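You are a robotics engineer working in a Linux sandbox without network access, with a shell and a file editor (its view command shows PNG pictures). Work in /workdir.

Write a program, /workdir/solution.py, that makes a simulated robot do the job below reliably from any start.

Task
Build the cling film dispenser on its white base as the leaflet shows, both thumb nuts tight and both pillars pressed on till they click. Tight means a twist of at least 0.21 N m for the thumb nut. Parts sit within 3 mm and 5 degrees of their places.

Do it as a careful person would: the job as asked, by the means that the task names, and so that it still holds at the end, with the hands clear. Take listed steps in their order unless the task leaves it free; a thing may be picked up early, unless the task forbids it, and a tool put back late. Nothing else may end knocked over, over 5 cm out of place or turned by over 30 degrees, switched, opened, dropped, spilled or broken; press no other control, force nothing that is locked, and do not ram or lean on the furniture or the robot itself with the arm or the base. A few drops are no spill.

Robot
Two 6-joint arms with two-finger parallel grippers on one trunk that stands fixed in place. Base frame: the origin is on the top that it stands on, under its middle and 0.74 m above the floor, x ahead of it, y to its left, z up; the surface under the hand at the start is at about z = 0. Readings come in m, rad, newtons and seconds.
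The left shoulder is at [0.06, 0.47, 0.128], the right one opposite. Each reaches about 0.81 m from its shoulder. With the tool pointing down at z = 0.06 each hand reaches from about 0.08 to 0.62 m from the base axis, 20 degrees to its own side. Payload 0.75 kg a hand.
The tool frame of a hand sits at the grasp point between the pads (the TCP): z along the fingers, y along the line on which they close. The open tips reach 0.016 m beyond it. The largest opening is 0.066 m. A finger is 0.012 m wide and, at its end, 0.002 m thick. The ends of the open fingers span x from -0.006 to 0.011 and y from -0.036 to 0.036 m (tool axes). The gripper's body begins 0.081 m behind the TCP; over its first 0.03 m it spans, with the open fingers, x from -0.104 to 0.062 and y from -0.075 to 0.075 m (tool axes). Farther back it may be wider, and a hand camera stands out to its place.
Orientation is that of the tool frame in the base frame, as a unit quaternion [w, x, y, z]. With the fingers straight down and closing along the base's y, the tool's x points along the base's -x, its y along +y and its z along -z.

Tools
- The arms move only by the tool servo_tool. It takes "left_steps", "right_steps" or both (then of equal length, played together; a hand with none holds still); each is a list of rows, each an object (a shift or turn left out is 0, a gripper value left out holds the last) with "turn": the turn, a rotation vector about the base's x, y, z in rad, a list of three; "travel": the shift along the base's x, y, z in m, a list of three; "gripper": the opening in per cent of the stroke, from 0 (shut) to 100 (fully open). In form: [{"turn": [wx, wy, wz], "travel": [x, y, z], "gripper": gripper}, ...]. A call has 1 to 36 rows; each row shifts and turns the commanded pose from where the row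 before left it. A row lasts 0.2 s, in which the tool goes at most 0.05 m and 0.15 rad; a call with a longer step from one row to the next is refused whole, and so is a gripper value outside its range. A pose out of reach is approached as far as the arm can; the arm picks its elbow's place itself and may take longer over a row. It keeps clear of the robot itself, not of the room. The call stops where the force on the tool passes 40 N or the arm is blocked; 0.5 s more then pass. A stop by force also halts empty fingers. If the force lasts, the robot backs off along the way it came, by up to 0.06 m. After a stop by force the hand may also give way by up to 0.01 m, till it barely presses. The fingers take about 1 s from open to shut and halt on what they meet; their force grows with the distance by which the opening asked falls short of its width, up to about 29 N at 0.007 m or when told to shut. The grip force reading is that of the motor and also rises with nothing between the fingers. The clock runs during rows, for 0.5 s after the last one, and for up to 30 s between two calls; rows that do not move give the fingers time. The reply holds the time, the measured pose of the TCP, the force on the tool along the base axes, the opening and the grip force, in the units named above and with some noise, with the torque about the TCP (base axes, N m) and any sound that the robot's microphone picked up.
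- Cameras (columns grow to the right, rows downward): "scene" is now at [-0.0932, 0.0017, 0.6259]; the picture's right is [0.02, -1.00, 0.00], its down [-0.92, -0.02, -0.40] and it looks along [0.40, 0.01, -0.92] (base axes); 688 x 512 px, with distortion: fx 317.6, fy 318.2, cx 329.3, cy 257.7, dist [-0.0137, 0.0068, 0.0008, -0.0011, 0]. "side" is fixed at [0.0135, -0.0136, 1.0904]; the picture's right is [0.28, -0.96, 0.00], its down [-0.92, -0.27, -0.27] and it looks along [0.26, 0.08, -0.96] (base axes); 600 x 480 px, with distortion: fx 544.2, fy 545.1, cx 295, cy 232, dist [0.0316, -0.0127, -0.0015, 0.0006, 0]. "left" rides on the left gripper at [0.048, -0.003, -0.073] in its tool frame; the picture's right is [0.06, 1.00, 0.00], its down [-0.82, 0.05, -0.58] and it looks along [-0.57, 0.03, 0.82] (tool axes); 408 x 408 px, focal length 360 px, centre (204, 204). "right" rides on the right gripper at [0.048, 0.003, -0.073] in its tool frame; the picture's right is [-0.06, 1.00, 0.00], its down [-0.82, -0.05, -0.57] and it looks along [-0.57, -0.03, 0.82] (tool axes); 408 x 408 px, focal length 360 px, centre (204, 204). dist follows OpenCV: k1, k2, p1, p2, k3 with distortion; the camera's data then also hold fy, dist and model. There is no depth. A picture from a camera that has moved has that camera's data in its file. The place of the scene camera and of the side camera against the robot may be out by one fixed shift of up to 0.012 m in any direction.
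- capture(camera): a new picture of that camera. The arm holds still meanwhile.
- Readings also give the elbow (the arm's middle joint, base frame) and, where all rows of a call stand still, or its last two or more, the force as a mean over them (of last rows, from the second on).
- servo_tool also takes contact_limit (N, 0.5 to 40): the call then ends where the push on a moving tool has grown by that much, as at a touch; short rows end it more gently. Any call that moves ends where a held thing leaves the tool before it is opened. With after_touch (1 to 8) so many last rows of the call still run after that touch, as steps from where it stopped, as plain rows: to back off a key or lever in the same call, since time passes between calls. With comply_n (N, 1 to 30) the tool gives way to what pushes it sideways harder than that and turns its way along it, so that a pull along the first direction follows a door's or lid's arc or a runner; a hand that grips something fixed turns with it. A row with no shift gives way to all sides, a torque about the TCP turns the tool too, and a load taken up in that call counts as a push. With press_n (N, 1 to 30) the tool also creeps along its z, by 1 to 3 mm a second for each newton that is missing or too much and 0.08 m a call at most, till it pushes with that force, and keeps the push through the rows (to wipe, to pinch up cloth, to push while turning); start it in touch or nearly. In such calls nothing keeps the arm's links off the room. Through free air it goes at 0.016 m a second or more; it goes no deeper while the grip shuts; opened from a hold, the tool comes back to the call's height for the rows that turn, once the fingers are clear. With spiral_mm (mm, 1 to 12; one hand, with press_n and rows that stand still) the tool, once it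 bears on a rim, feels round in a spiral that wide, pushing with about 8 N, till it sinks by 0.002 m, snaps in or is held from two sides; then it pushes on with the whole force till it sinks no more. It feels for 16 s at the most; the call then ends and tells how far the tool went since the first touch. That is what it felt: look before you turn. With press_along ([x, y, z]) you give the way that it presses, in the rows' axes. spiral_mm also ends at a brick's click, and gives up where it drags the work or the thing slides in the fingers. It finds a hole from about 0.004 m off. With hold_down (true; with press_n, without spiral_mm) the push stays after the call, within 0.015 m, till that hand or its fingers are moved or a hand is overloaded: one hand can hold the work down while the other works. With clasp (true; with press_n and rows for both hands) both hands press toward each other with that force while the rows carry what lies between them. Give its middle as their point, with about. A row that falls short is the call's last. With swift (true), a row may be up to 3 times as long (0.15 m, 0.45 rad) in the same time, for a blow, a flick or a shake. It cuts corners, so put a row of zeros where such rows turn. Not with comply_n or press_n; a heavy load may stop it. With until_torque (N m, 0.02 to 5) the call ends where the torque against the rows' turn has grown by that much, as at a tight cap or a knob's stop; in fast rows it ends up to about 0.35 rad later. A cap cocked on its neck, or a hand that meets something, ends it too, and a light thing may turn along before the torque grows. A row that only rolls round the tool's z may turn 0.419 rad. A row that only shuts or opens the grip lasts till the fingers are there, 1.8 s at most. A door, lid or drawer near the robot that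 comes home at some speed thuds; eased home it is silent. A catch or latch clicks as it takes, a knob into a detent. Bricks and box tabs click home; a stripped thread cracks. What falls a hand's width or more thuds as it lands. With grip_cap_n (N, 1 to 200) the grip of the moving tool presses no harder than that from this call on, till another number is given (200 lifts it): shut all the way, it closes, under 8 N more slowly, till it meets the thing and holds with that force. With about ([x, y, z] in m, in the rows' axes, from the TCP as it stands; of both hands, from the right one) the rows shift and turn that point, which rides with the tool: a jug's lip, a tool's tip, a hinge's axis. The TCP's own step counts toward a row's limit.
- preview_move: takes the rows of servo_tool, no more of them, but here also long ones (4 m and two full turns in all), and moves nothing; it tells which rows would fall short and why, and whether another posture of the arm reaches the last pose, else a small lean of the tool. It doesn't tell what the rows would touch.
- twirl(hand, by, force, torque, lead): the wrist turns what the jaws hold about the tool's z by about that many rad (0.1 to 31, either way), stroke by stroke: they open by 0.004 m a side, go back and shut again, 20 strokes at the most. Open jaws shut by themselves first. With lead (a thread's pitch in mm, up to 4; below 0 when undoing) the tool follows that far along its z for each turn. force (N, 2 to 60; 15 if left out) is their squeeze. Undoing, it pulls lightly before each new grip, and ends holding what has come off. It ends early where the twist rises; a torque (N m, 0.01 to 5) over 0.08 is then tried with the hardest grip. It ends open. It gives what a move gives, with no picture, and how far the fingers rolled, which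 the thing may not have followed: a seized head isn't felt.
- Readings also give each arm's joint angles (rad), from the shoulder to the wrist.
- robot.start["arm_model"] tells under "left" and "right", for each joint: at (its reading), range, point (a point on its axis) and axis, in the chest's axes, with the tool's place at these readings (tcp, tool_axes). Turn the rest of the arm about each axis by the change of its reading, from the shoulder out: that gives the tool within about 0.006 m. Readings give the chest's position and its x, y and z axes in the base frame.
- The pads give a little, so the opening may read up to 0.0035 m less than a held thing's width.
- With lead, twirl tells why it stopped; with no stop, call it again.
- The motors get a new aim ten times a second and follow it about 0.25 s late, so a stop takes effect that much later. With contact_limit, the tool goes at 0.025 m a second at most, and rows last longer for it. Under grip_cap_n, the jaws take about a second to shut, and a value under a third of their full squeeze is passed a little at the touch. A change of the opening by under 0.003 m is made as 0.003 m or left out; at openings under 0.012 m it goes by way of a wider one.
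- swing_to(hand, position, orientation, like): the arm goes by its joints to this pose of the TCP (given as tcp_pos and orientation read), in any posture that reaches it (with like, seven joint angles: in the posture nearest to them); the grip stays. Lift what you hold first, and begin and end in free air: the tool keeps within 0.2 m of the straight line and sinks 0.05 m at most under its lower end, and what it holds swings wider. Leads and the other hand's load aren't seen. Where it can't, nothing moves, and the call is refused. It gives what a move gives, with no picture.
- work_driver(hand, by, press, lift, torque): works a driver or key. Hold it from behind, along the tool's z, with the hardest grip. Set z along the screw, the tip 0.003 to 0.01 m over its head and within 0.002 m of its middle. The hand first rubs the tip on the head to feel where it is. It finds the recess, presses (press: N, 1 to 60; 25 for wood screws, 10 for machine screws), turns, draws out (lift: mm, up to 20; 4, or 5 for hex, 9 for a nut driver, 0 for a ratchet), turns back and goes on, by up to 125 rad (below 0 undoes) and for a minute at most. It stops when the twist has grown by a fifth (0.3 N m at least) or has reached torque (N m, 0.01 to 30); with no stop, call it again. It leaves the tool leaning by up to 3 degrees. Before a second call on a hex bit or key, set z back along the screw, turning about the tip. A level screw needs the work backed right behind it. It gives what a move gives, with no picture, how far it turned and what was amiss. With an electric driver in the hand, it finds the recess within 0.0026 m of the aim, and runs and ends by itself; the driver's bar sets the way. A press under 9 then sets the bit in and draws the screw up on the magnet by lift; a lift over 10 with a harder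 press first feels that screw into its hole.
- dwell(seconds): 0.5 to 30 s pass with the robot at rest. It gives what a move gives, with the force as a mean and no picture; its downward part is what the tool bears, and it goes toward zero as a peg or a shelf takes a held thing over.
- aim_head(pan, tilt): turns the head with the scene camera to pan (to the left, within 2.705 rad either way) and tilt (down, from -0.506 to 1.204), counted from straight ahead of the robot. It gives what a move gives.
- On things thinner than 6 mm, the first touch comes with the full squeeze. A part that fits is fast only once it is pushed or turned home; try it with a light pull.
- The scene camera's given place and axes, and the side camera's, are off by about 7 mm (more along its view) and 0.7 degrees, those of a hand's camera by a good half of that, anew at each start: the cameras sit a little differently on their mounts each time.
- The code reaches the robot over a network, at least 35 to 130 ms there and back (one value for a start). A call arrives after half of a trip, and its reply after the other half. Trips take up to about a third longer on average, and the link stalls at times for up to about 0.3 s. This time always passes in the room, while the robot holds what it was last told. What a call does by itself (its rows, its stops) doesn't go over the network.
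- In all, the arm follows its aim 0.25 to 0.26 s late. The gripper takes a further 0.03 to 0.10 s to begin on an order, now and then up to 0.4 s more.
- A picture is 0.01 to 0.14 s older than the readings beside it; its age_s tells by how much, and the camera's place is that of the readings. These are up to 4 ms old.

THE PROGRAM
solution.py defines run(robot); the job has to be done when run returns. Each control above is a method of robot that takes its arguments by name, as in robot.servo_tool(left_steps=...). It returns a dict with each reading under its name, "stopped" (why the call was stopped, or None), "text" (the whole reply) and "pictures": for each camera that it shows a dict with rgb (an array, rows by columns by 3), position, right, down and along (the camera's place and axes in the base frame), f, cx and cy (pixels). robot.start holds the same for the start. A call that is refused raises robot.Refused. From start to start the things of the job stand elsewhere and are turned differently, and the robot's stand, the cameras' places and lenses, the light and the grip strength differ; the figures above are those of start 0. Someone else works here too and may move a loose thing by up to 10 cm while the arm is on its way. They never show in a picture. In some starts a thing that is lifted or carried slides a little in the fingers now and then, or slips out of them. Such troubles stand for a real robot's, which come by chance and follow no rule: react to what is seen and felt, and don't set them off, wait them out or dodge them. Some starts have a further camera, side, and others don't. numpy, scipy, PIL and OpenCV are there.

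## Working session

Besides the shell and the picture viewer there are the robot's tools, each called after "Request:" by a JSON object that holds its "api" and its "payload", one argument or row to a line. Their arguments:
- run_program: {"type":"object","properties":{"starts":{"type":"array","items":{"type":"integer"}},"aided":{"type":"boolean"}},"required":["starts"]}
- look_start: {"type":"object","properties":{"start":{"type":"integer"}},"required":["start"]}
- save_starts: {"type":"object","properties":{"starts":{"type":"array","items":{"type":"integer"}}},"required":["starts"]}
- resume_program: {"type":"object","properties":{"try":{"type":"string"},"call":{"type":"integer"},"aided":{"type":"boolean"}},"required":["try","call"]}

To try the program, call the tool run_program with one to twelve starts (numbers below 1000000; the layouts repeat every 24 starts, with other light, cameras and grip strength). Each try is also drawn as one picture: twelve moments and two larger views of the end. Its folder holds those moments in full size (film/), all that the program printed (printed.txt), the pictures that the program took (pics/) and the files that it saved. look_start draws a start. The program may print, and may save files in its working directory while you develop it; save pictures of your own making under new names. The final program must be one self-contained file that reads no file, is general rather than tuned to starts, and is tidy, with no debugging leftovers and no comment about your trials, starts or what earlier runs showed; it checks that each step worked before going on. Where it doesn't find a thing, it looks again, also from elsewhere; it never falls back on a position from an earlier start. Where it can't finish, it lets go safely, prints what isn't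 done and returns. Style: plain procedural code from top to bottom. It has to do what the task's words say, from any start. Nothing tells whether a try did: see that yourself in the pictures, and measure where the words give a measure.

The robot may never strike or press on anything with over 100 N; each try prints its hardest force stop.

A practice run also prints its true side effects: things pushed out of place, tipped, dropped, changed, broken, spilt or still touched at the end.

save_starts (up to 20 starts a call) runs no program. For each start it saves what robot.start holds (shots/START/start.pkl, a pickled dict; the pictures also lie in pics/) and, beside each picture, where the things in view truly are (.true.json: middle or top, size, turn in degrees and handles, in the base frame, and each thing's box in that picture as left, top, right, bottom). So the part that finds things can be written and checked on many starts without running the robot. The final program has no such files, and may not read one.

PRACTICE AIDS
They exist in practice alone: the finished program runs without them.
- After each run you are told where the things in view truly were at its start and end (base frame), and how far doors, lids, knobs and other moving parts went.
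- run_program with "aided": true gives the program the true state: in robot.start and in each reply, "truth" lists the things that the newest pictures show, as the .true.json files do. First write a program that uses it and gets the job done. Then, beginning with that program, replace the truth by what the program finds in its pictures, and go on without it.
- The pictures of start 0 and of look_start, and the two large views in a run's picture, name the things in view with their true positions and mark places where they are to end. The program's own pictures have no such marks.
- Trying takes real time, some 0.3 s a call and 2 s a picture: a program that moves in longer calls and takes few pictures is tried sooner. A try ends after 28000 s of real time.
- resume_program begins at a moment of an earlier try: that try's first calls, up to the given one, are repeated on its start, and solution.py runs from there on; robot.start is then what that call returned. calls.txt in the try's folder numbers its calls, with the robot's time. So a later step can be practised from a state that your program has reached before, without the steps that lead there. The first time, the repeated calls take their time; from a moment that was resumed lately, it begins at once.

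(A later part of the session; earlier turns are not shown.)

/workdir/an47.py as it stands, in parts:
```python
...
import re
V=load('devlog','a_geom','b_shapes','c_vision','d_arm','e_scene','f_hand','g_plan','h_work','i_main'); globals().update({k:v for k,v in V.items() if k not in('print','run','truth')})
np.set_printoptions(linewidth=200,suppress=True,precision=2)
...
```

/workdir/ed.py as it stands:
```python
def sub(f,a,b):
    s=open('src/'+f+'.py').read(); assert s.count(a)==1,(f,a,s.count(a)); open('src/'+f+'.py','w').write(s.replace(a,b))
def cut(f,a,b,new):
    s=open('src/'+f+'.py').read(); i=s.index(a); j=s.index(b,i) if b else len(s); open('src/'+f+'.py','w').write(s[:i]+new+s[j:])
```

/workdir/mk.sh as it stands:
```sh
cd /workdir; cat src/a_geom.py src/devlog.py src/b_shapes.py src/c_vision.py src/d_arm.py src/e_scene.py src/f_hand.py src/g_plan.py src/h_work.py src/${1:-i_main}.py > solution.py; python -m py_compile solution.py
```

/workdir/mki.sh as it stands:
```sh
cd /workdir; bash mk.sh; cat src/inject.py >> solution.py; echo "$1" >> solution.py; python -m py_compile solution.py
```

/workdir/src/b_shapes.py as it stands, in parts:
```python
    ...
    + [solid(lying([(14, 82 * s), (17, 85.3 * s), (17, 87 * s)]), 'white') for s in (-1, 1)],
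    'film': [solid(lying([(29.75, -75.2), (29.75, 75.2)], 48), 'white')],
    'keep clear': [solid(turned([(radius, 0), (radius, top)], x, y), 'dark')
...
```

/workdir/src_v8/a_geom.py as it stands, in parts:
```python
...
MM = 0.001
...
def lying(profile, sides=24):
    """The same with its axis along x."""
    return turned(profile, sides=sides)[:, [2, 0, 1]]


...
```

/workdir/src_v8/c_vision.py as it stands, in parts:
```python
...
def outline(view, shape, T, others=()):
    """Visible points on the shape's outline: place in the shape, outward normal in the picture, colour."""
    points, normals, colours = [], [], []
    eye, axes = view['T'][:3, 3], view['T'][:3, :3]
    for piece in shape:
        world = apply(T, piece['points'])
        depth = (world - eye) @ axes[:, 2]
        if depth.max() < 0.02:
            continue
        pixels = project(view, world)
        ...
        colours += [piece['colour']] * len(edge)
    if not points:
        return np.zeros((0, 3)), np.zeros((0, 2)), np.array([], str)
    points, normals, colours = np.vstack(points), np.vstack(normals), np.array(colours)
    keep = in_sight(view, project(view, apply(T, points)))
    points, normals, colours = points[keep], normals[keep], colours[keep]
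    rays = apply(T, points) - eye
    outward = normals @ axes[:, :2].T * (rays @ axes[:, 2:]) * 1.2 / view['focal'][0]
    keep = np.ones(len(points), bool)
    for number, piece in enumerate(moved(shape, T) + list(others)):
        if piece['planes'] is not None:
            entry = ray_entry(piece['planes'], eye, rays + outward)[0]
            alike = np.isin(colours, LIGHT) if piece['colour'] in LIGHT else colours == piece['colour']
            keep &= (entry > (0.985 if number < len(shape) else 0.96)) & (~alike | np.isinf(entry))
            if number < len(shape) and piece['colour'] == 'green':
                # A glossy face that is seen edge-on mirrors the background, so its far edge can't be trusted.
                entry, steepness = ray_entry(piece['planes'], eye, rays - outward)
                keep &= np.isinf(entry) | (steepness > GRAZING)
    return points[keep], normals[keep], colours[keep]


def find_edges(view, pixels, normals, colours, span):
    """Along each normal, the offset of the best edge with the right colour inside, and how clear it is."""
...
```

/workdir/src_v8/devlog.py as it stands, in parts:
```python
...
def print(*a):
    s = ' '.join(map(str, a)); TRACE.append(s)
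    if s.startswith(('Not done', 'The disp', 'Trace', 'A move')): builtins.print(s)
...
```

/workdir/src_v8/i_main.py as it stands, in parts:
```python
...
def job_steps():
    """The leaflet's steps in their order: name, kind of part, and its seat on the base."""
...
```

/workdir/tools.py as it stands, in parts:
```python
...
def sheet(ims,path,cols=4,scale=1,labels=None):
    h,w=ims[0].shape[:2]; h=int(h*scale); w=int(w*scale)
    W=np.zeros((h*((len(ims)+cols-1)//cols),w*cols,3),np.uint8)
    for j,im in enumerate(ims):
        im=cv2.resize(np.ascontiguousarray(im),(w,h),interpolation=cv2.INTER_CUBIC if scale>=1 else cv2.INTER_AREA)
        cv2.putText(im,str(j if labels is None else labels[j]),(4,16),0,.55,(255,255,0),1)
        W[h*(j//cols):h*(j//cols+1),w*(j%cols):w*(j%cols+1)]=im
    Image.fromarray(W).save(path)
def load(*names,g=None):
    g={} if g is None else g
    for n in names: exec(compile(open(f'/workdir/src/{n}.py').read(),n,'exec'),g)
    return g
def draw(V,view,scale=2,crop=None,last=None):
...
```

View /workdir/v/a.png

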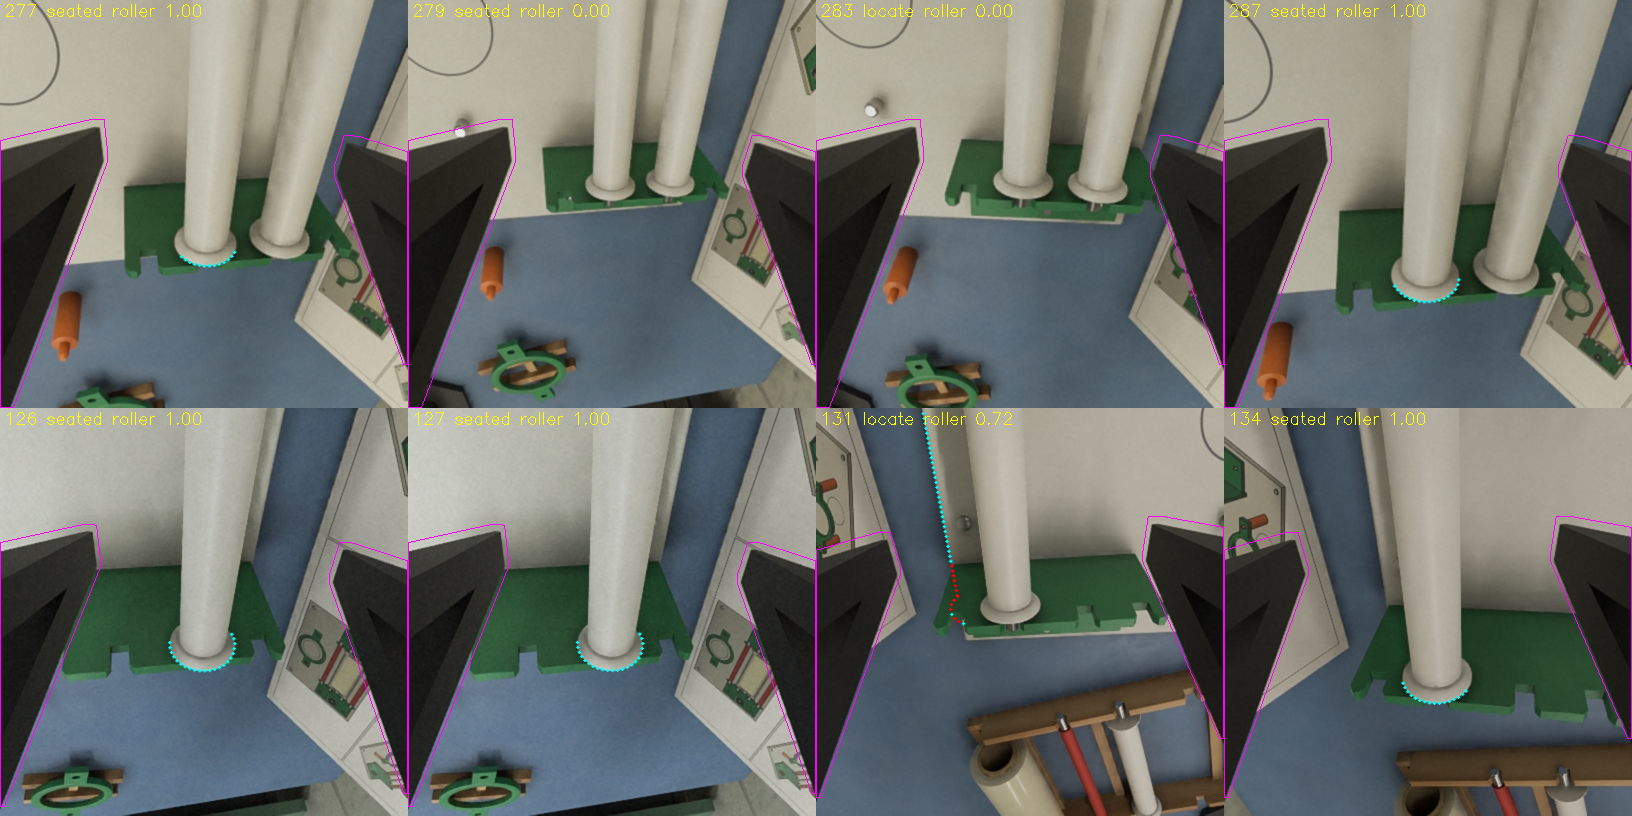

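```bash
cd /workdir && python - <<'EOF'
from ed import *
sub('c_vision', '''    keep = np.ones(len(points), bool)
    for number, piece''', '''    keep, blends, behind = np.ones(len(points), bool), np.zeros(len(points), bool), np.full(len(points), np.inf)
    for number, piece''')
sub('c_vision', '''            keep &= (entry > (0.985 if number < len(shape) else 0.96)) & (~alike | np.isinf(entry))
''', '''            blends, behind = np.where(entry < behind, alike, blends), np.minimum(entry, behind)
            keep &= entry > (0.985 if number < len(shape) else 0.96)
''')
sub('c_vision', '''    return points[keep], normals[keep], colours[keep]


def find_edges''', '''    keep &= ~blends
    return points[keep], normals[keep], colours[keep]


def find_edges''')
sub('c_vision', '''    """Visible points on the shape's outline: place in the shape, outward normal in the picture, colour."""''',
 '''    """Points on the shape's outline that stand out from what is behind: place, normal in the picture, colour."""''')
sub('b_shapes', "lying([(29.75, -75.2), (29.75, 75.2)], 48)", "lying([(29.75, -75.3), (29.75, 75.3)], 48)")
EOF
python an47.py | tail -3; cat > an48.py <<'EOF'
from tools import *
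V=load('devlog','a_geom','b_shapes','c_vision','d_arm','e_scene','f_hand','g_plan','h_work','i_main'); globals().update({k:v for k,v in V.items() if k not in('print','run','truth')})
np.set_printoptions(linewidth=200,suppress=True,precision=2)
ims=[];lab=[]
for run,a,b,k in (('030_start107',270,290,1),('030_start112',120,146,0)):
    C,L,I,cell=pickle.load(open(f'runs/{run}/log.pkl','rb'))
    seat=cell['base']@job_steps()[7+k][2]
    cell['things']=[t for t in cell['things'] if t.get('built') or t['kind']=='leaflet']
    for x in [x for x in I if a<=x[0]<=b and x[1].startswith(('seated','locate'))][:4]:
        view=dict(x[2],rgb=np.float32(x[2]['rgb'])); V['hand_view']=lambda arm:view
        thing={'kind':'roller','T':seat,'eye':np.zeros(3)}
        print(V['locate'](cell,None,thing,8*MM,8*MM),V['TRACE'][-1])
        ims.append(draw(V,view,1)); lab.append(str(x[0]))
sheet(ims,'v/a.png',cols=4,scale=1.0,labels=lab)
EOF
python an48.py
```

```text
roller 34 ['chain -0.01+-0.81', 'level held 0.46+-0.63', 'seated 0.18+-0.62'] share min 0.9473684210526315
rod 31 ['chain 0.19+-1.15', 'level held 1.02+-0.76', 'seated 0.24+-0.72'] share min 0.9166666666666666
film 16 ['chain 0.27+-0.62', 'level held 0.26+-1.02', 'seated -0.14+-0.57'] share min 0.9285714285714286
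True   locate roller 1.00 [-0.75  2.78  0.03] [-0.05  0.   -0.28] sd [0.47 0.64 0.33]
True   locate roller 1.00 [-0.36  1.84  0.02] [-0.03  0.   -0.21] sd [0.97 0.53 0.34]
True   locate roller 1.00 [-0.33  2.31  0.03] [-0.05 -0.01 -0.2 ] sd [0.96 0.42 0.34]
True   locate roller 1.00 [-0.62  2.72  0.07] [-0.12  0.   -0.15] sd [0.41 0.63 0.32]
True   locate roller 1.00 [ 1.01 -2.79  0.04] [-0.03  0.01  0.08] sd [0.24 0.75 0.32]
True   locate roller 1.00 [ 0.98 -2.71  0.02] [0.01 0.01 0.06] sd [0.27 0.76 0.32]
True   locate roller 1.00 [ 1.53 -2.32  0.01] [0.04 0.01 0.08] sd [0.78 0.46 0.34]
True   locate roller 1.00 [ 0.88 -2.79 -0.08] [-0.08  0.   -0.17] sd [0.28 0.61 0.32]
```

View /workdir/v/a.png

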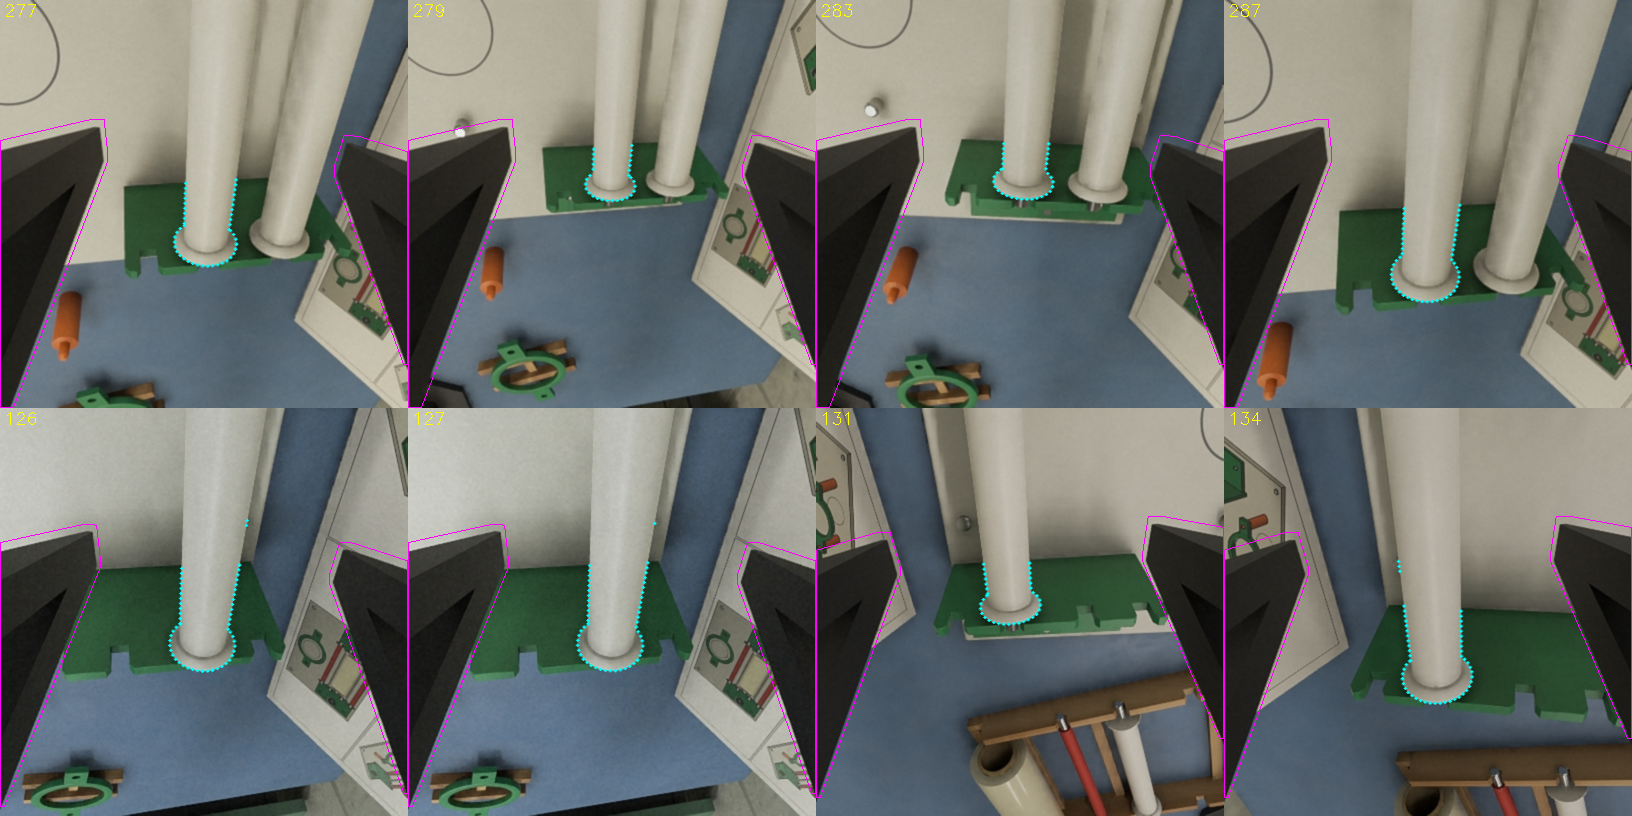

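```bash
cd /workdir && for s in 109 114 2 4; do echo == $s; grep -E "INJECT|at bottom|seated ro|NOT BUILT  |FAILED" runs/030_start$s/trace.txt | sed -n '/INJECT/,$p' | cut -c1-120; done; bash mki.sh "SCRIPT.update({'rod':['bias']*2, 'roller':['bias']*2, 'film':['bias']}); all_steps = job_steps; job_steps = lambda: all_steps()[:2] + all_steps()[7:]"
```

```text
== 109
INJECT bias 3.2886186434014206
  at bottom True [ 1.05 -1.28 -0.86] [ 0.39 -0.24  0.04]
  seated roller 1.00 [ 0.19  0.28 -0.01] [ 0.01 -0.    0.24]
INJECT bias 3.489711201221123
  at bottom True [ 1.15 -1.72 -0.49] [ 0.44 -0.28  0.09]
  at bottom True [-1.12  0.71  0.44] [ 0.68 -0.15  0.08]
  seated roller 1.00 [-0.13  1.67 -0.04] [ 0.05 -0.   -0.12]
INJECT bias 2.863502367368163
  at bottom True [0.1  0.13 5.64] [ 4.27 -0.52  0.19]
  at bottom True [-0.06  0.93 -0.9 ] [0.23 0.01 0.37]
  seated rod 0.99 [-0.01  0.77 -0.05] [0.02 0.   0.35]
INJECT bias -3.796591888123188
  at bottom True [ 0.49 -2.46  6.77] [-1.31 -0.3   0.45]
  at bottom True [ 0.29 -0.35  1.08] [-0.4  -0.42 -0.35]
  seated rod 1.00 [ 0.73 -2.52  0.07] [-0.08  0.   -0.36]
  seated rod 1.00 [ 1.   -2.9   0.04] [-0.04  0.   -0.34]
NOT BUILT  288
  at bottom True [0.17 1.15 0.19] [ 0.22 -0.    0.16]
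  seated rod 1.00 [ 0.78 -0.31  0.05] [-0.03 -0.    0.13]
  at bottom True [ 0.54  0.85 -0.12] [-0.09 -0.14 -0.17]
== 114
INJECT bias -2.535562782622906
  at bottom True [ 0.32 -0.42 -0.92] [-0.58 -0.18 -0.03]
  seated roller 1.00 [ 0.27 -1.87  0.05] [-0.06 -0.    0.24]
INJECT bias 3.9218429901854153
CARRY FAILED taken holding 163
NOT BUILT  178
  at bottom True [ 0.94  0.17 -0.42] [-0.18 -0.27  0.15]
  seated roller 1.00 [0.39 0.21 0.  ] [-0.01  0.    0.65]
INJECT bias -2.9557690615300154
  at bottom True [ 1.01 -0.19  8.06] [-4.28 -0.18  0.16]
  at bottom True [ 0.09  0.7  -0.49] [-0.48  0.05  0.36]
  seated rod 1.00 [ 0.22  1.74 -0.15] [ 0.02 -0.    0.38]
INJECT bias 2.933371138143243
  at bottom True [ 0.88 -0.91  0.18] [-0.43 -0.18  0.09]
  seated rod 1.00 [0.51 0.32 0.04] [-0.02 -0.    0.2 ]
  at bottom True [-0.02  1.84  0.24] [-0.14 -0.09  0.14]
  at bottom True [ 0.9   0.04 -0.52] [-0.2  -0.12  0.11]
== 2
INJECT bias 2.517619277870498
  at bottom True [ 0.1  -1.    0.11] [ 0.36 -0.22  0.13]
  seated roller 1.00 [-0.03  0.48 -0.  ] [-0.    0.    0.21]
INJECT bias -3.103257240624317
CARRY FAILED taken holding 212
NOT BUILT  227
  at bottom True [ 0.25 -0.18  0.03] [-0.13 -0.23 -0.02]
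  seated roller 1.00 [ 0.2  -0.92  0.03] [-0.04 -0.    0.27]
INJECT bias 2.946655605606421
  at bottom True [ 0.75 -0.52 -0.24] [-0.13 -0.22  0.12]
  seated rod 0.99 [ 0.71  2.46 -0.14] [0.04 0.   0.14]
  seated rod 0.99 [ 0.91  2.41 -0.08] [0.06 0.   0.  ]
NOT BUILT  288
INJECT bias 3.143141496381907
  at bottom True [ 0.81 -0.4   0.38] [-0.4  -0.35  0.08]
  seated rod 0.98 [ 0.82  2.26 -0.12] [0.04 0.   0.15]
  seated rod 1.00 [ 0.75  2.4  -0.07] [0.05 0.   0.11]
NOT BUILT  321
  at bottom True [-0.05  1.24 -0.48] [ 0.1  -0.23  0.06]
  seated rod 0.99 [ 0.08  0.69 -0.06] [-0.02  0.    0.1 ]
  at bottom True [ 0.76 -1.53  0.09] [ 0.04 -0.23  0.14]
  at bottom True [ 1.2  -0.77  0.22] [ 0.04 -0.29  0.05]
  seated rod 1.00 [ 1.23 -0.92  0.01] [-0.07  0.   -0.08]
  at bottom True [ 1.52  0.82 -0.55] [-0.52 -0.25  0.09]
== 4
INJECT bias -3.728804936640791
CARRY FAILED taken holding 147
NOT BUILT  161
INJECT bias -2.857155505728419
  at bottom True [-1.2  0.5  0.4] [-0.32 -0.08 -0.01]
  seated roller 1.00 [-0.64 -0.53  0.01] [-0.01 -0.   -0.89]
  at bottom True [-0.3  -0.31  1.33] [0.43 0.11 0.23]
  seated roller 1.00 [-0.03  0.61 -0.01] [0.01 0.   0.11]
INJECT bias -2.696573434751845
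  at bottom True [ 0.23 -0.23 -1.28] [-0.51 -0.07  0.1 ]
  seated rod 0.98 [-0.12 -1.05 -0.03] [-0.07  0.    0.15]
INJECT bias -4.290701702997792
  at bottom True [ 0.2  -1.08  6.63] [-4.57 -0.57 -0.25]
  at bottom True [0.08 0.16 7.02] [ 0.82 -0.35 -0.5 ]
  at bottom True [-0.49 -0.47  0.35] [-0.56 -0.42  0.08]
  seated rod 1.00 [-0.04 -0.5  -0.  ] [-0.05  0.    0.13]
  at bottom True [ 0.32 -1.12 -0.54] [-0.14 -0.24  0.03]
```

Request:
{"api": "run_program", "payload": {
  "starts": [107,112,6,8,12,17]
}}

```text
start 107: the program ran to its end; ended at 747 s after 375 calls; force stops 0; side effects: none; picture: runs/031_start107/film.png
truly, at the start (base frame, m): side bracket middle [0.377, -0.198, 0.039], turned 73.0 degrees; side bracket middle [0.457, -0.356, 0.039], turned -99.0 degrees; cup ring middle [0.258, -0.388, 0.018], turned -76.0 degrees; roller middle [0.347, 0.35, 0.026], turned -73.0 degrees; guide rod middle [0.294, 0.334, 0.026], turned -73.0 degrees; roller middle [0.406, 0.368, 0.026], turned -73.0 degrees; guide rod middle [0.459, 0.385, 0.026], turned -73.0 degrees; narrow film roll middle [0.528, 0.406, 0.037], turned -73.0 degrees; thumb nut middle [0.093, -0.068, 0.01], turned -110.0 degrees; pillar middle [0.243, -0.167, 0.029], turned -87.0 degrees; thumb nut middle [0.1, -0.211, 0.01], turned -91.0 degrees; pillar middle [0.149, -0.173, 0.029], turned -123.0 degrees; leaflet middle [0.574, -0.035, 0.133], turned -92.0 degrees; roller rack middle [0.416, 0.372, 0.016], turned -73.0 degrees; ring stand middle [0.258, -0.388, 0.007], turned -76.0 degrees
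truly, at the end (base frame, m): side bracket middle [0.366, 0.173, 0.049], turned 90.0 degrees; side bracket middle [0.366, -0.073, 0.049], turned -90.0 degrees; cup ring middle [0.258, -0.388, 0.018], turned -76.0 degrees; roller middle [0.387, 0.051, 0.077], turned -90.0 degrees; guide rod middle [0.313, 0.049, 0.077], turned -90.0 degrees; roller middle [0.344, 0.049, 0.077], turned -90.0 degrees; guide rod middle [0.419, 0.05, 0.077], turned -90.0 degrees; narrow film roll middle [0.366, 0.05, 0.113], turned -90.0 degrees; thumb nut middle [0.093, -0.068, 0.01], turned -110.0 degrees; pillar middle [0.243, -0.167, 0.029], turned -87.0 degrees; thumb nut middle [0.1, -0.211, 0.01], turned -91.0 degrees; pillar middle [0.149, -0.173, 0.029], turned -123.0 degrees; ring stand middle [0.258, -0.388, 0.007], turned -76.0 degrees; roller rack middle [0.419, 0.372, 0.016], turned -73.0 degrees
The dispenser is built.

start 112: the program ran to its end; ended at 662 s after 336 calls; force stops 0; side effects: none; picture: runs/031_start112/film.png
truly, at the start (base frame, m): side bracket middle [0.378, -0.329, 0.039], turned 70.0 degrees; side bracket middle [0.411, -0.479, 0.039], turned -80.0 degrees; cup ring middle [0.25, -0.507, 0.018], turned -104.0 degrees; roller middle [0.214, 0.266, 0.026], turned -75.0 degrees; guide rod middle [0.161, 0.251, 0.026], turned -75.0 degrees; roller middle [0.273, 0.282, 0.026], turned -75.0 degrees; guide rod middle [0.326, 0.297, 0.026], turned -75.0 degrees; narrow film roll middle [0.396, 0.316, 0.037], turned -75.0 degrees; thumb nut middle [0.082, -0.178, 0.01], turned -88.0 degrees; pillar middle [0.252, -0.271, 0.029], turned -85.0 degrees; thumb nut middle [0.089, -0.285, 0.01], turned -58.0 degrees; pillar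 middle [0.135, -0.308, 0.029], turned -91.0 degrees; roller rack middle [0.284, 0.285, 0.016], turned -75.0 degrees; leaflet middle [0.574, -0.12, 0.133], turned -88.0 degrees; ring stand middle [0.25, -0.507, 0.007], turned -104.0 degrees
truly, at the end (base frame, m): side bracket middle [0.366, 0.073, 0.049], turned 90.0 degrees; side bracket middle [0.366, -0.174, 0.049], turned -90.0 degrees; cup ring middle [0.25, -0.507, 0.018], turned -104.0 degrees; roller middle [0.388, -0.052, 0.077], turned -90.0 degrees; guide rod middle [0.42, -0.048, 0.077], turned -90.0 degrees; roller middle [0.345, -0.049, 0.077], turned -90.0 degrees; guide rod middle [0.313, -0.05, 0.077], turned -90.0 degrees; narrow film roll middle [0.366, -0.052, 0.113], turned -90.0 degrees; thumb nut middle [0.082, -0.178, 0.01], turned -88.0 degrees; pillar middle [0.252, -0.271, 0.029], turned -85.0 degrees; thumb nut middle [0.089, -0.285, 0.01], turned -58.0 degrees; pillar middle [0.135, -0.308, 0.029], turned -91.0 degrees; ring stand middle [0.25, -0.507, 0.007], turned -104.0 degrees; roller rack middle [0.285, 0.285, 0.016], turned -75.0 degrees
The dispenser is built.

start 6: the program ran to its end; ended at 692 s after 369 calls; force stops 0; side effects: none; picture: runs/031_start6/film.png
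truly, at the start (base frame, m): side bracket middle [0.368, -0.318, 0.039], turned 82.0 degrees; side bracket middle [0.446, -0.466, 0.039], turned -103.0 degrees; cup ring middle [0.268, -0.485, 0.018], turned -81.0 degrees; roller middle [0.188, 0.264, 0.026], turned -79.0 degrees; guide rod middle [0.134, 0.253, 0.026], turned -79.0 degrees; roller middle [0.248, 0.276, 0.026], turned -79.0 degrees; guide rod middle [0.302, 0.286, 0.026], turned -79.0 degrees; narrow film roll middle [0.373, 0.301, 0.037], turned -79.0 degrees; thumb nut middle [0.116, -0.166, 0.01], turned -99.0 degrees; pillar middle [0.142, -0.251, 0.029], turned -115.0 degrees; thumb nut middle [0.212, -0.34, 0.01], turned -82.0 degrees; pillar middle [0.265, -0.335, 0.029], turned -113.0 degrees; roller rack middle [0.259, 0.278, 0.016], turned -79.0 degrees; leaflet middle [0.574, -0.119, 0.133], turned -87.0 degrees; ring stand middle [0.268, -0.485, 0.007], turned -81.0 degrees
truly, at the end (base frame, m): side bracket middle [0.366, 0.072, 0.049], turned 90.0 degrees; side bracket middle [0.367, -0.173, 0.049], turned -90.0 degrees; cup ring middle [0.268, -0.485, 0.018], turned -81.0 degrees; roller middle [0.387, -0.05, 0.077], turned -90.0 degrees; guide rod middle [0.314, -0.051, 0.077], turned -90.0 degrees; roller middle [0.345, -0.05, 0.077], turned -90.0 degrees; guide rod middle [0.419, -0.049, 0.077], turned -90.0 degrees; narrow film roll middle [0.366, -0.049, 0.113], turned -90.0 degrees; thumb nut middle [0.116, -0.166, 0.01], turned -99.0 degrees; pillar middle [0.142, -0.251, 0.029], turned -115.0 degrees; thumb nut middle [0.212, -0.34, 0.01], turned -82.0 degrees; pillar middle [0.265, -0.335, 0.029], turned -113.0 degrees; ring stand middle [0.268, -0.485, 0.007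], turned -81.0 degrees; roller rack middle [0.26, 0.278, 0.016], turned -79.0 degrees
The dispenser is built.

start 8: the program ran to its end; ended at 676 s after 352 calls; force stops 0; side effects: none; picture: runs/031_start8/film.png
truly, at the start (base frame, m): side bracket middle [0.372, -0.191, 0.039], turned 76.0 degrees; side bracket middle [0.46, -0.336, 0.039], turned -61.0 degrees; cup ring middle [0.28, -0.402, 0.018], turned -126.0 degrees; roller middle [0.302, 0.381, 0.026], turned -108.0 degrees; guide rod middle [0.25, 0.398, 0.026], turned -108.0 degrees; roller middle [0.361, 0.362, 0.026], turned -108.0 degrees; guide rod middle [0.414, 0.346, 0.026], turned -108.0 degrees; narrow film roll middle [0.483, 0.324, 0.037], turned -108.0 degrees; thumb nut middle [0.208, -0.183, 0.01], turned -72.0 degrees; pillar middle [0.271, -0.193, 0.029], turned -91.0 degrees; thumb nut middle [0.09, -0.148, 0.01], turned -57.0 degrees; pillar middle [0.141, -0.23, 0.029], turned -72.0 degrees; roller rack middle [0.372, 0.359, 0.016], turned -108.0 degrees; leaflet middle [0.568, -0.045, 0.133], turned -91.0 degrees; ring stand middle [0.28, -0.402, 0.007], turned -126.0 degrees
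truly, at the end (base frame, m): side bracket middle [0.366, 0.174, 0.049], turned 90.0 degrees; side bracket middle [0.366, -0.074, 0.049], turned -90.0 degrees; cup ring middle [0.28, -0.402, 0.018], turned -126.0 degrees; roller middle [0.388, 0.051, 0.077], turned -90.0 degrees; guide rod middle [0.313, 0.052, 0.077], turned -90.0 degrees; roller middle [0.345, 0.05, 0.077], turned -90.0 degrees; guide rod middle [0.418, 0.05, 0.077], turned -90.0 degrees; narrow film roll middle [0.366, 0.053, 0.113], turned -90.0 degrees; thumb nut middle [0.208, -0.183, 0.01], turned -72.0 degrees; pillar middle [0.271, -0.193, 0.029], turned -91.0 degrees; thumb nut middle [0.09, -0.148, 0.01], turned -57.0 degrees; pillar middle [0.141, -0.23, 0.029], turned -72.0 degrees; ring stand middle [0.28, -0.402, 0.007], turned -126.0 degrees; roller rack middle [0.372, 0.359, 0.016], turned -107.0 degrees
The dispenser is built.

start 12: the program ran to its end; ended at 642 s after 329 calls; force stops 0; side effects: none; picture: runs/031_start12/film.png
truly, at the start (base frame, m): side bracket middle [0.377, -0.276, 0.039], turned 91.0 degrees; side bracket middle [0.441, -0.392, 0.039], turned -64.0 degrees; cup ring middle [0.244, -0.447, 0.018], turned -123.0 degrees; roller middle [0.244, 0.3, 0.026], turned -73.0 degrees; guide rod middle [0.192, 0.284, 0.026], turned -73.0 degrees; roller middle [0.303, 0.319, 0.026], turned -73.0 degrees; guide rod middle [0.356, 0.335, 0.026], turned -73.0 degrees; narrow film roll middle [0.425, 0.357, 0.037], turned -73.0 degrees; thumb nut middle [0.268, -0.265, 0.01], turned -119.0 degrees; pillar middle [0.245, -0.2, 0.029], turned -120.0 degrees; thumb nut middle [0.209, -0.265, 0.01], turned -92.0 degrees; pillar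 middle [0.156, -0.176, 0.029], turned -72.0 degrees; roller rack middle [0.314, 0.322, 0.016], turned -73.0 degrees; leaflet middle [0.573, -0.072, 0.133], turned -94.0 degrees; ring stand middle [0.244, -0.447, 0.007], turned -123.0 degrees
truly, at the end (base frame, m): side bracket middle [0.366, 0.123, 0.049], turned 90.0 degrees; side bracket middle [0.366, -0.123, 0.049], turned -91.0 degrees; cup ring middle [0.244, -0.447, 0.018], turned -123.0 degrees; roller middle [0.388, -0.001, 0.077], turned -90.0 degrees; guide rod middle [0.313, 0.002, 0.077], turned -90.0 degrees; roller middle [0.344, 0.001, 0.077], turned -90.0 degrees; guide rod middle [0.419, -0.001, 0.077], turned -90.0 degrees; narrow film roll middle [0.366, 0.0, 0.113], turned -90.0 degrees; thumb nut middle [0.268, -0.265, 0.01], turned -119.0 degrees; pillar middle [0.245, -0.2, 0.029], turned -120.0 degrees; thumb nut middle [0.209, -0.265, 0.01], turned -92.0 degrees; pillar middle [0.156, -0.176, 0.029], turned -72.0 degrees; ring stand middle [0.244, -0.447, 0.007], turned -123.0 degrees; roller rack middle [0.314, 0.322, 0.016], turned -73.0 degrees
The dispenser is built.

start 17: the program ran to its end; ended at 683 s after 367 calls; force stops 0; side effects: none; picture: runs/031_start17/film.png
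truly, at the start (base frame, m): side bracket middle [0.367, -0.294, 0.039], turned 83.0 degrees; side bracket middle [0.426, -0.458, 0.039], turned -113.0 degrees; cup ring middle [0.246, -0.471, 0.018], turned -95.0 degrees; roller middle [0.192, 0.264, 0.026], turned -79.0 degrees; guide rod middle [0.138, 0.253, 0.026], turned -79.0 degrees; roller middle [0.253, 0.276, 0.026], turned -79.0 degrees; guide rod middle [0.307, 0.287, 0.026], turned -79.0 degrees; narrow film roll middle [0.377, 0.301, 0.037], turned -79.0 degrees; thumb nut middle [0.095, -0.225, 0.01], turned -110.0 degrees; pillar middle [0.268, -0.283, 0.029], turned -88.0 degrees; thumb nut middle [0.107, -0.28, 0.01], turned -81.0 degrees; pillar middle [0.244, -0.331, 0.029], turned -109.0 degrees; roller rack middle [0.263, 0.279, 0.016], turned -79.0 degrees; leaflet middle [0.579, -0.144, 0.133], turned -88.0 degrees; ring stand middle [0.246, -0.471, 0.007], turned -95.0 degrees
truly, at the end (base frame, m): side bracket middle [0.365, 0.073, 0.049], turned 90.0 degrees; side bracket middle [0.366, -0.173, 0.049], turned -89.0 degrees; cup ring middle [0.246, -0.471, 0.018], turned -95.0 degrees; roller middle [0.387, -0.048, 0.077], turned -90.0 degrees; guide rod middle [0.312, -0.047, 0.077], turned -90.0 degrees; roller middle [0.344, -0.051, 0.077], turned -90.0 degrees; guide rod middle [0.418, -0.05, 0.077], turned -90.0 degrees; narrow film roll middle [0.365, -0.049, 0.113], turned -90.0 degrees; thumb nut middle [0.095, -0.225, 0.01], turned -110.0 degrees; pillar middle [0.268, -0.283, 0.029], turned -88.0 degrees; thumb nut middle [0.107, -0.28, 0.01], turned -81.0 degrees; pillar middle [0.244, -0.331, 0.029], turned -109.0 degrees; ring stand middle [0.246, -0.471, 0.007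], turned -95.0 degrees; roller rack middle [0.263, 0.279, 0.016], turned -79.0 degrees
The dispenser is built.
```

```bash
cd /workdir && ls && ls runs | tail -20 && wc -l src/*.py && cat mk.sh final.py
```

```text
G.pkl
G2.pkl
__pycache__
an1.py
an10.py
an11.py
an12.py
an13.py
an14.py
an15.py
an16.py
an17.py
an18.py
an19.py
an2.py
an20.py
an21.py
an22.py
an23.py
an24.py
an25.py
an26.py
an27.py
an28.py
an29.py
an3.py
an30.py
an31.py
an32.py
an33.py
an34.py
an35.py
an36.py
an37.py
an38.py
an39.py
an4.py
an40.py
an41.py
an42.py
an43.py
an44.py
an45.py
an46.py
an47.py
an48.py
an5.py
an6.py
an7.py
an8.py
an9.py
cams5.pkl
e1.py
e2.py
e3.py
e4.py
e5.py
e6.py
e7.py
ed.py
fallback_v1.py
final.py
fingerviews.pkl
init5.pkl
mk.sh
mki.sh
nutviews.pkl
pics
pillarviews.pkl
pnp9.pkl
runs
shots
show.py
solution.py
src
src_v1
src_v2
src_v3
src_v4
src_v5
src_v6
src_v7
src_v8
start0
stats.sh
tools.py
v
029_start107
029_start108
029_start109
029_start110
029_start111
029_start112
029_start113
029_start114
030_start107
030_start109
030_start112
030_start114
030_start2
030_start4
031_start107
031_start112
031_start12
031_start17
031_start6
031_start8
  108 src/a_geom.py
   80 src/b_shapes.py
  225 src/c_vision.py
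  262 src/d_arm.py
   31 src/dev.py
   21 src/devlog.py
  125 src/e_scene.py
   65 src/exp.py
  253 src/f_hand.py
  181 src/g_plan.py
  243 src/h_work.py
  137 src/i_main.py
   48 src/inject.py
   33 src/kin.py
   35 src/models_dev.py
  121 src/x_main.py
 1968 total
cd /workdir; cat src/a_geom.py src/devlog.py src/b_shapes.py src/c_vision.py src/d_arm.py src/e_scene.py src/f_hand.py src/g_plan.py src/h_work.py src/${1:-i_main}.py > solution.py; python -m py_compile solution.py
import re
names='a_geom b_shapes c_vision d_arm e_scene f_hand g_plan h_work i_main'.split()
import os
names=[n for n in 'a_geom b_shapes c_vision d_arm e_scene f_hand g_plan h_work h_zright i_main'.split() if os.path.exists(f'src/{n}.py')]
text=''.join(open(f'src/{n}.py').read() for n in names)
text='\n'.join(l.rstrip() for l in text.split('\n') if not l.rstrip().endswith('# DEV'))
text=re.sub(r'\n{4,}','\n\n\n',text).rstrip()+'\n'
text=re.sub(r'\n+(# -{20,})',r'\n\n\n\1',text)
open('solution.py','w').write(text)
```

```bash
cd /workdir && grep -n -i "seated\|centred\|shift\|hover" runs/031_start8/trace.txt | tail -40; echo ----; grep -n -i "seated\|centred\|shift\|hover" runs/031_start17/trace.txt | tail -40
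```

```text
56:  seated bracket 0.97 [-1.02 -0.29 -0.02] [-0.02 -0.03  0.  ]
75:  seated bracket 0.96 [ 0.43 -0.31  0.02] [-0.02  0.05  0.06]
97:  seated roller 1.00 [ 0.66 -2.43  0.08] [-0.1  0.   0.3]
99:  seated roller 1.00 [ 0.41 -2.93  0.07] [-0.06  0.    0.14]
121:  seated roller 1.00 [ 1.05  1.14 -0.  ] [ 0.   -0.   -0.23]
146:  seated roller 1.00 [ 1.26 -0.28  0.07] [-0.07 -0.   -0.12]
178:  seated rod 1.00 [-0.67  0.92 -0.06] [-0.  -0.   0.1]
210:  seated rod 1.00 [ 1.02  1.71 -0.04] [ 0.02 -0.    0.01]
233:  seated film 1.00 [1.02 2.18 0.17] [-0.1  0.  -0.1]
235:  seated film 0.97 [0.52 0.92 0.06] [-0.06  0.    0.43]
----
41:  seated bracket 0.93 [ 0.1  -0.25  0.  ] [-0.05  0.02 -0.05]
64:  seated bracket 0.98 [ 0.43 -0.16 -0.  ] [-0.08  0.04  0.08]
97:  seated roller 1.00 [-0.22  3.22 -0.11] [ 0.15 -0.01 -0.15]
99:  seated roller 1.00 [-0.33  2.67 -0.03] [ 0.05 -0.   -0.19]
121:  seated roller 1.00 [-0.81  2.25  0.03] [ 0.04  0.   -0.33]
123:  seated roller 1.00 [-0.64  2.5   0.04] [ 0.05 -0.   -0.37]
144:  seated roller 1.00 [-0.58 -1.12 -0.04] [-0.03  0.   -0.1 ]
177:  seated roller 1.00 [ 0.18 -1.33  0.11] [-0.11 -0.   -0.24]
210:  seated rod 1.00 [-1.49  1.44  0.01] [ 0.01 -0.   -0.06]
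241:  seated rod 1.00 [-0.09  1.98 -0.05] [ 0.03 -0.    0.3 ]
260:  seated film 1.00 [-0.21  1.16 -0.01] [ 0.   -0.    0.03]
```

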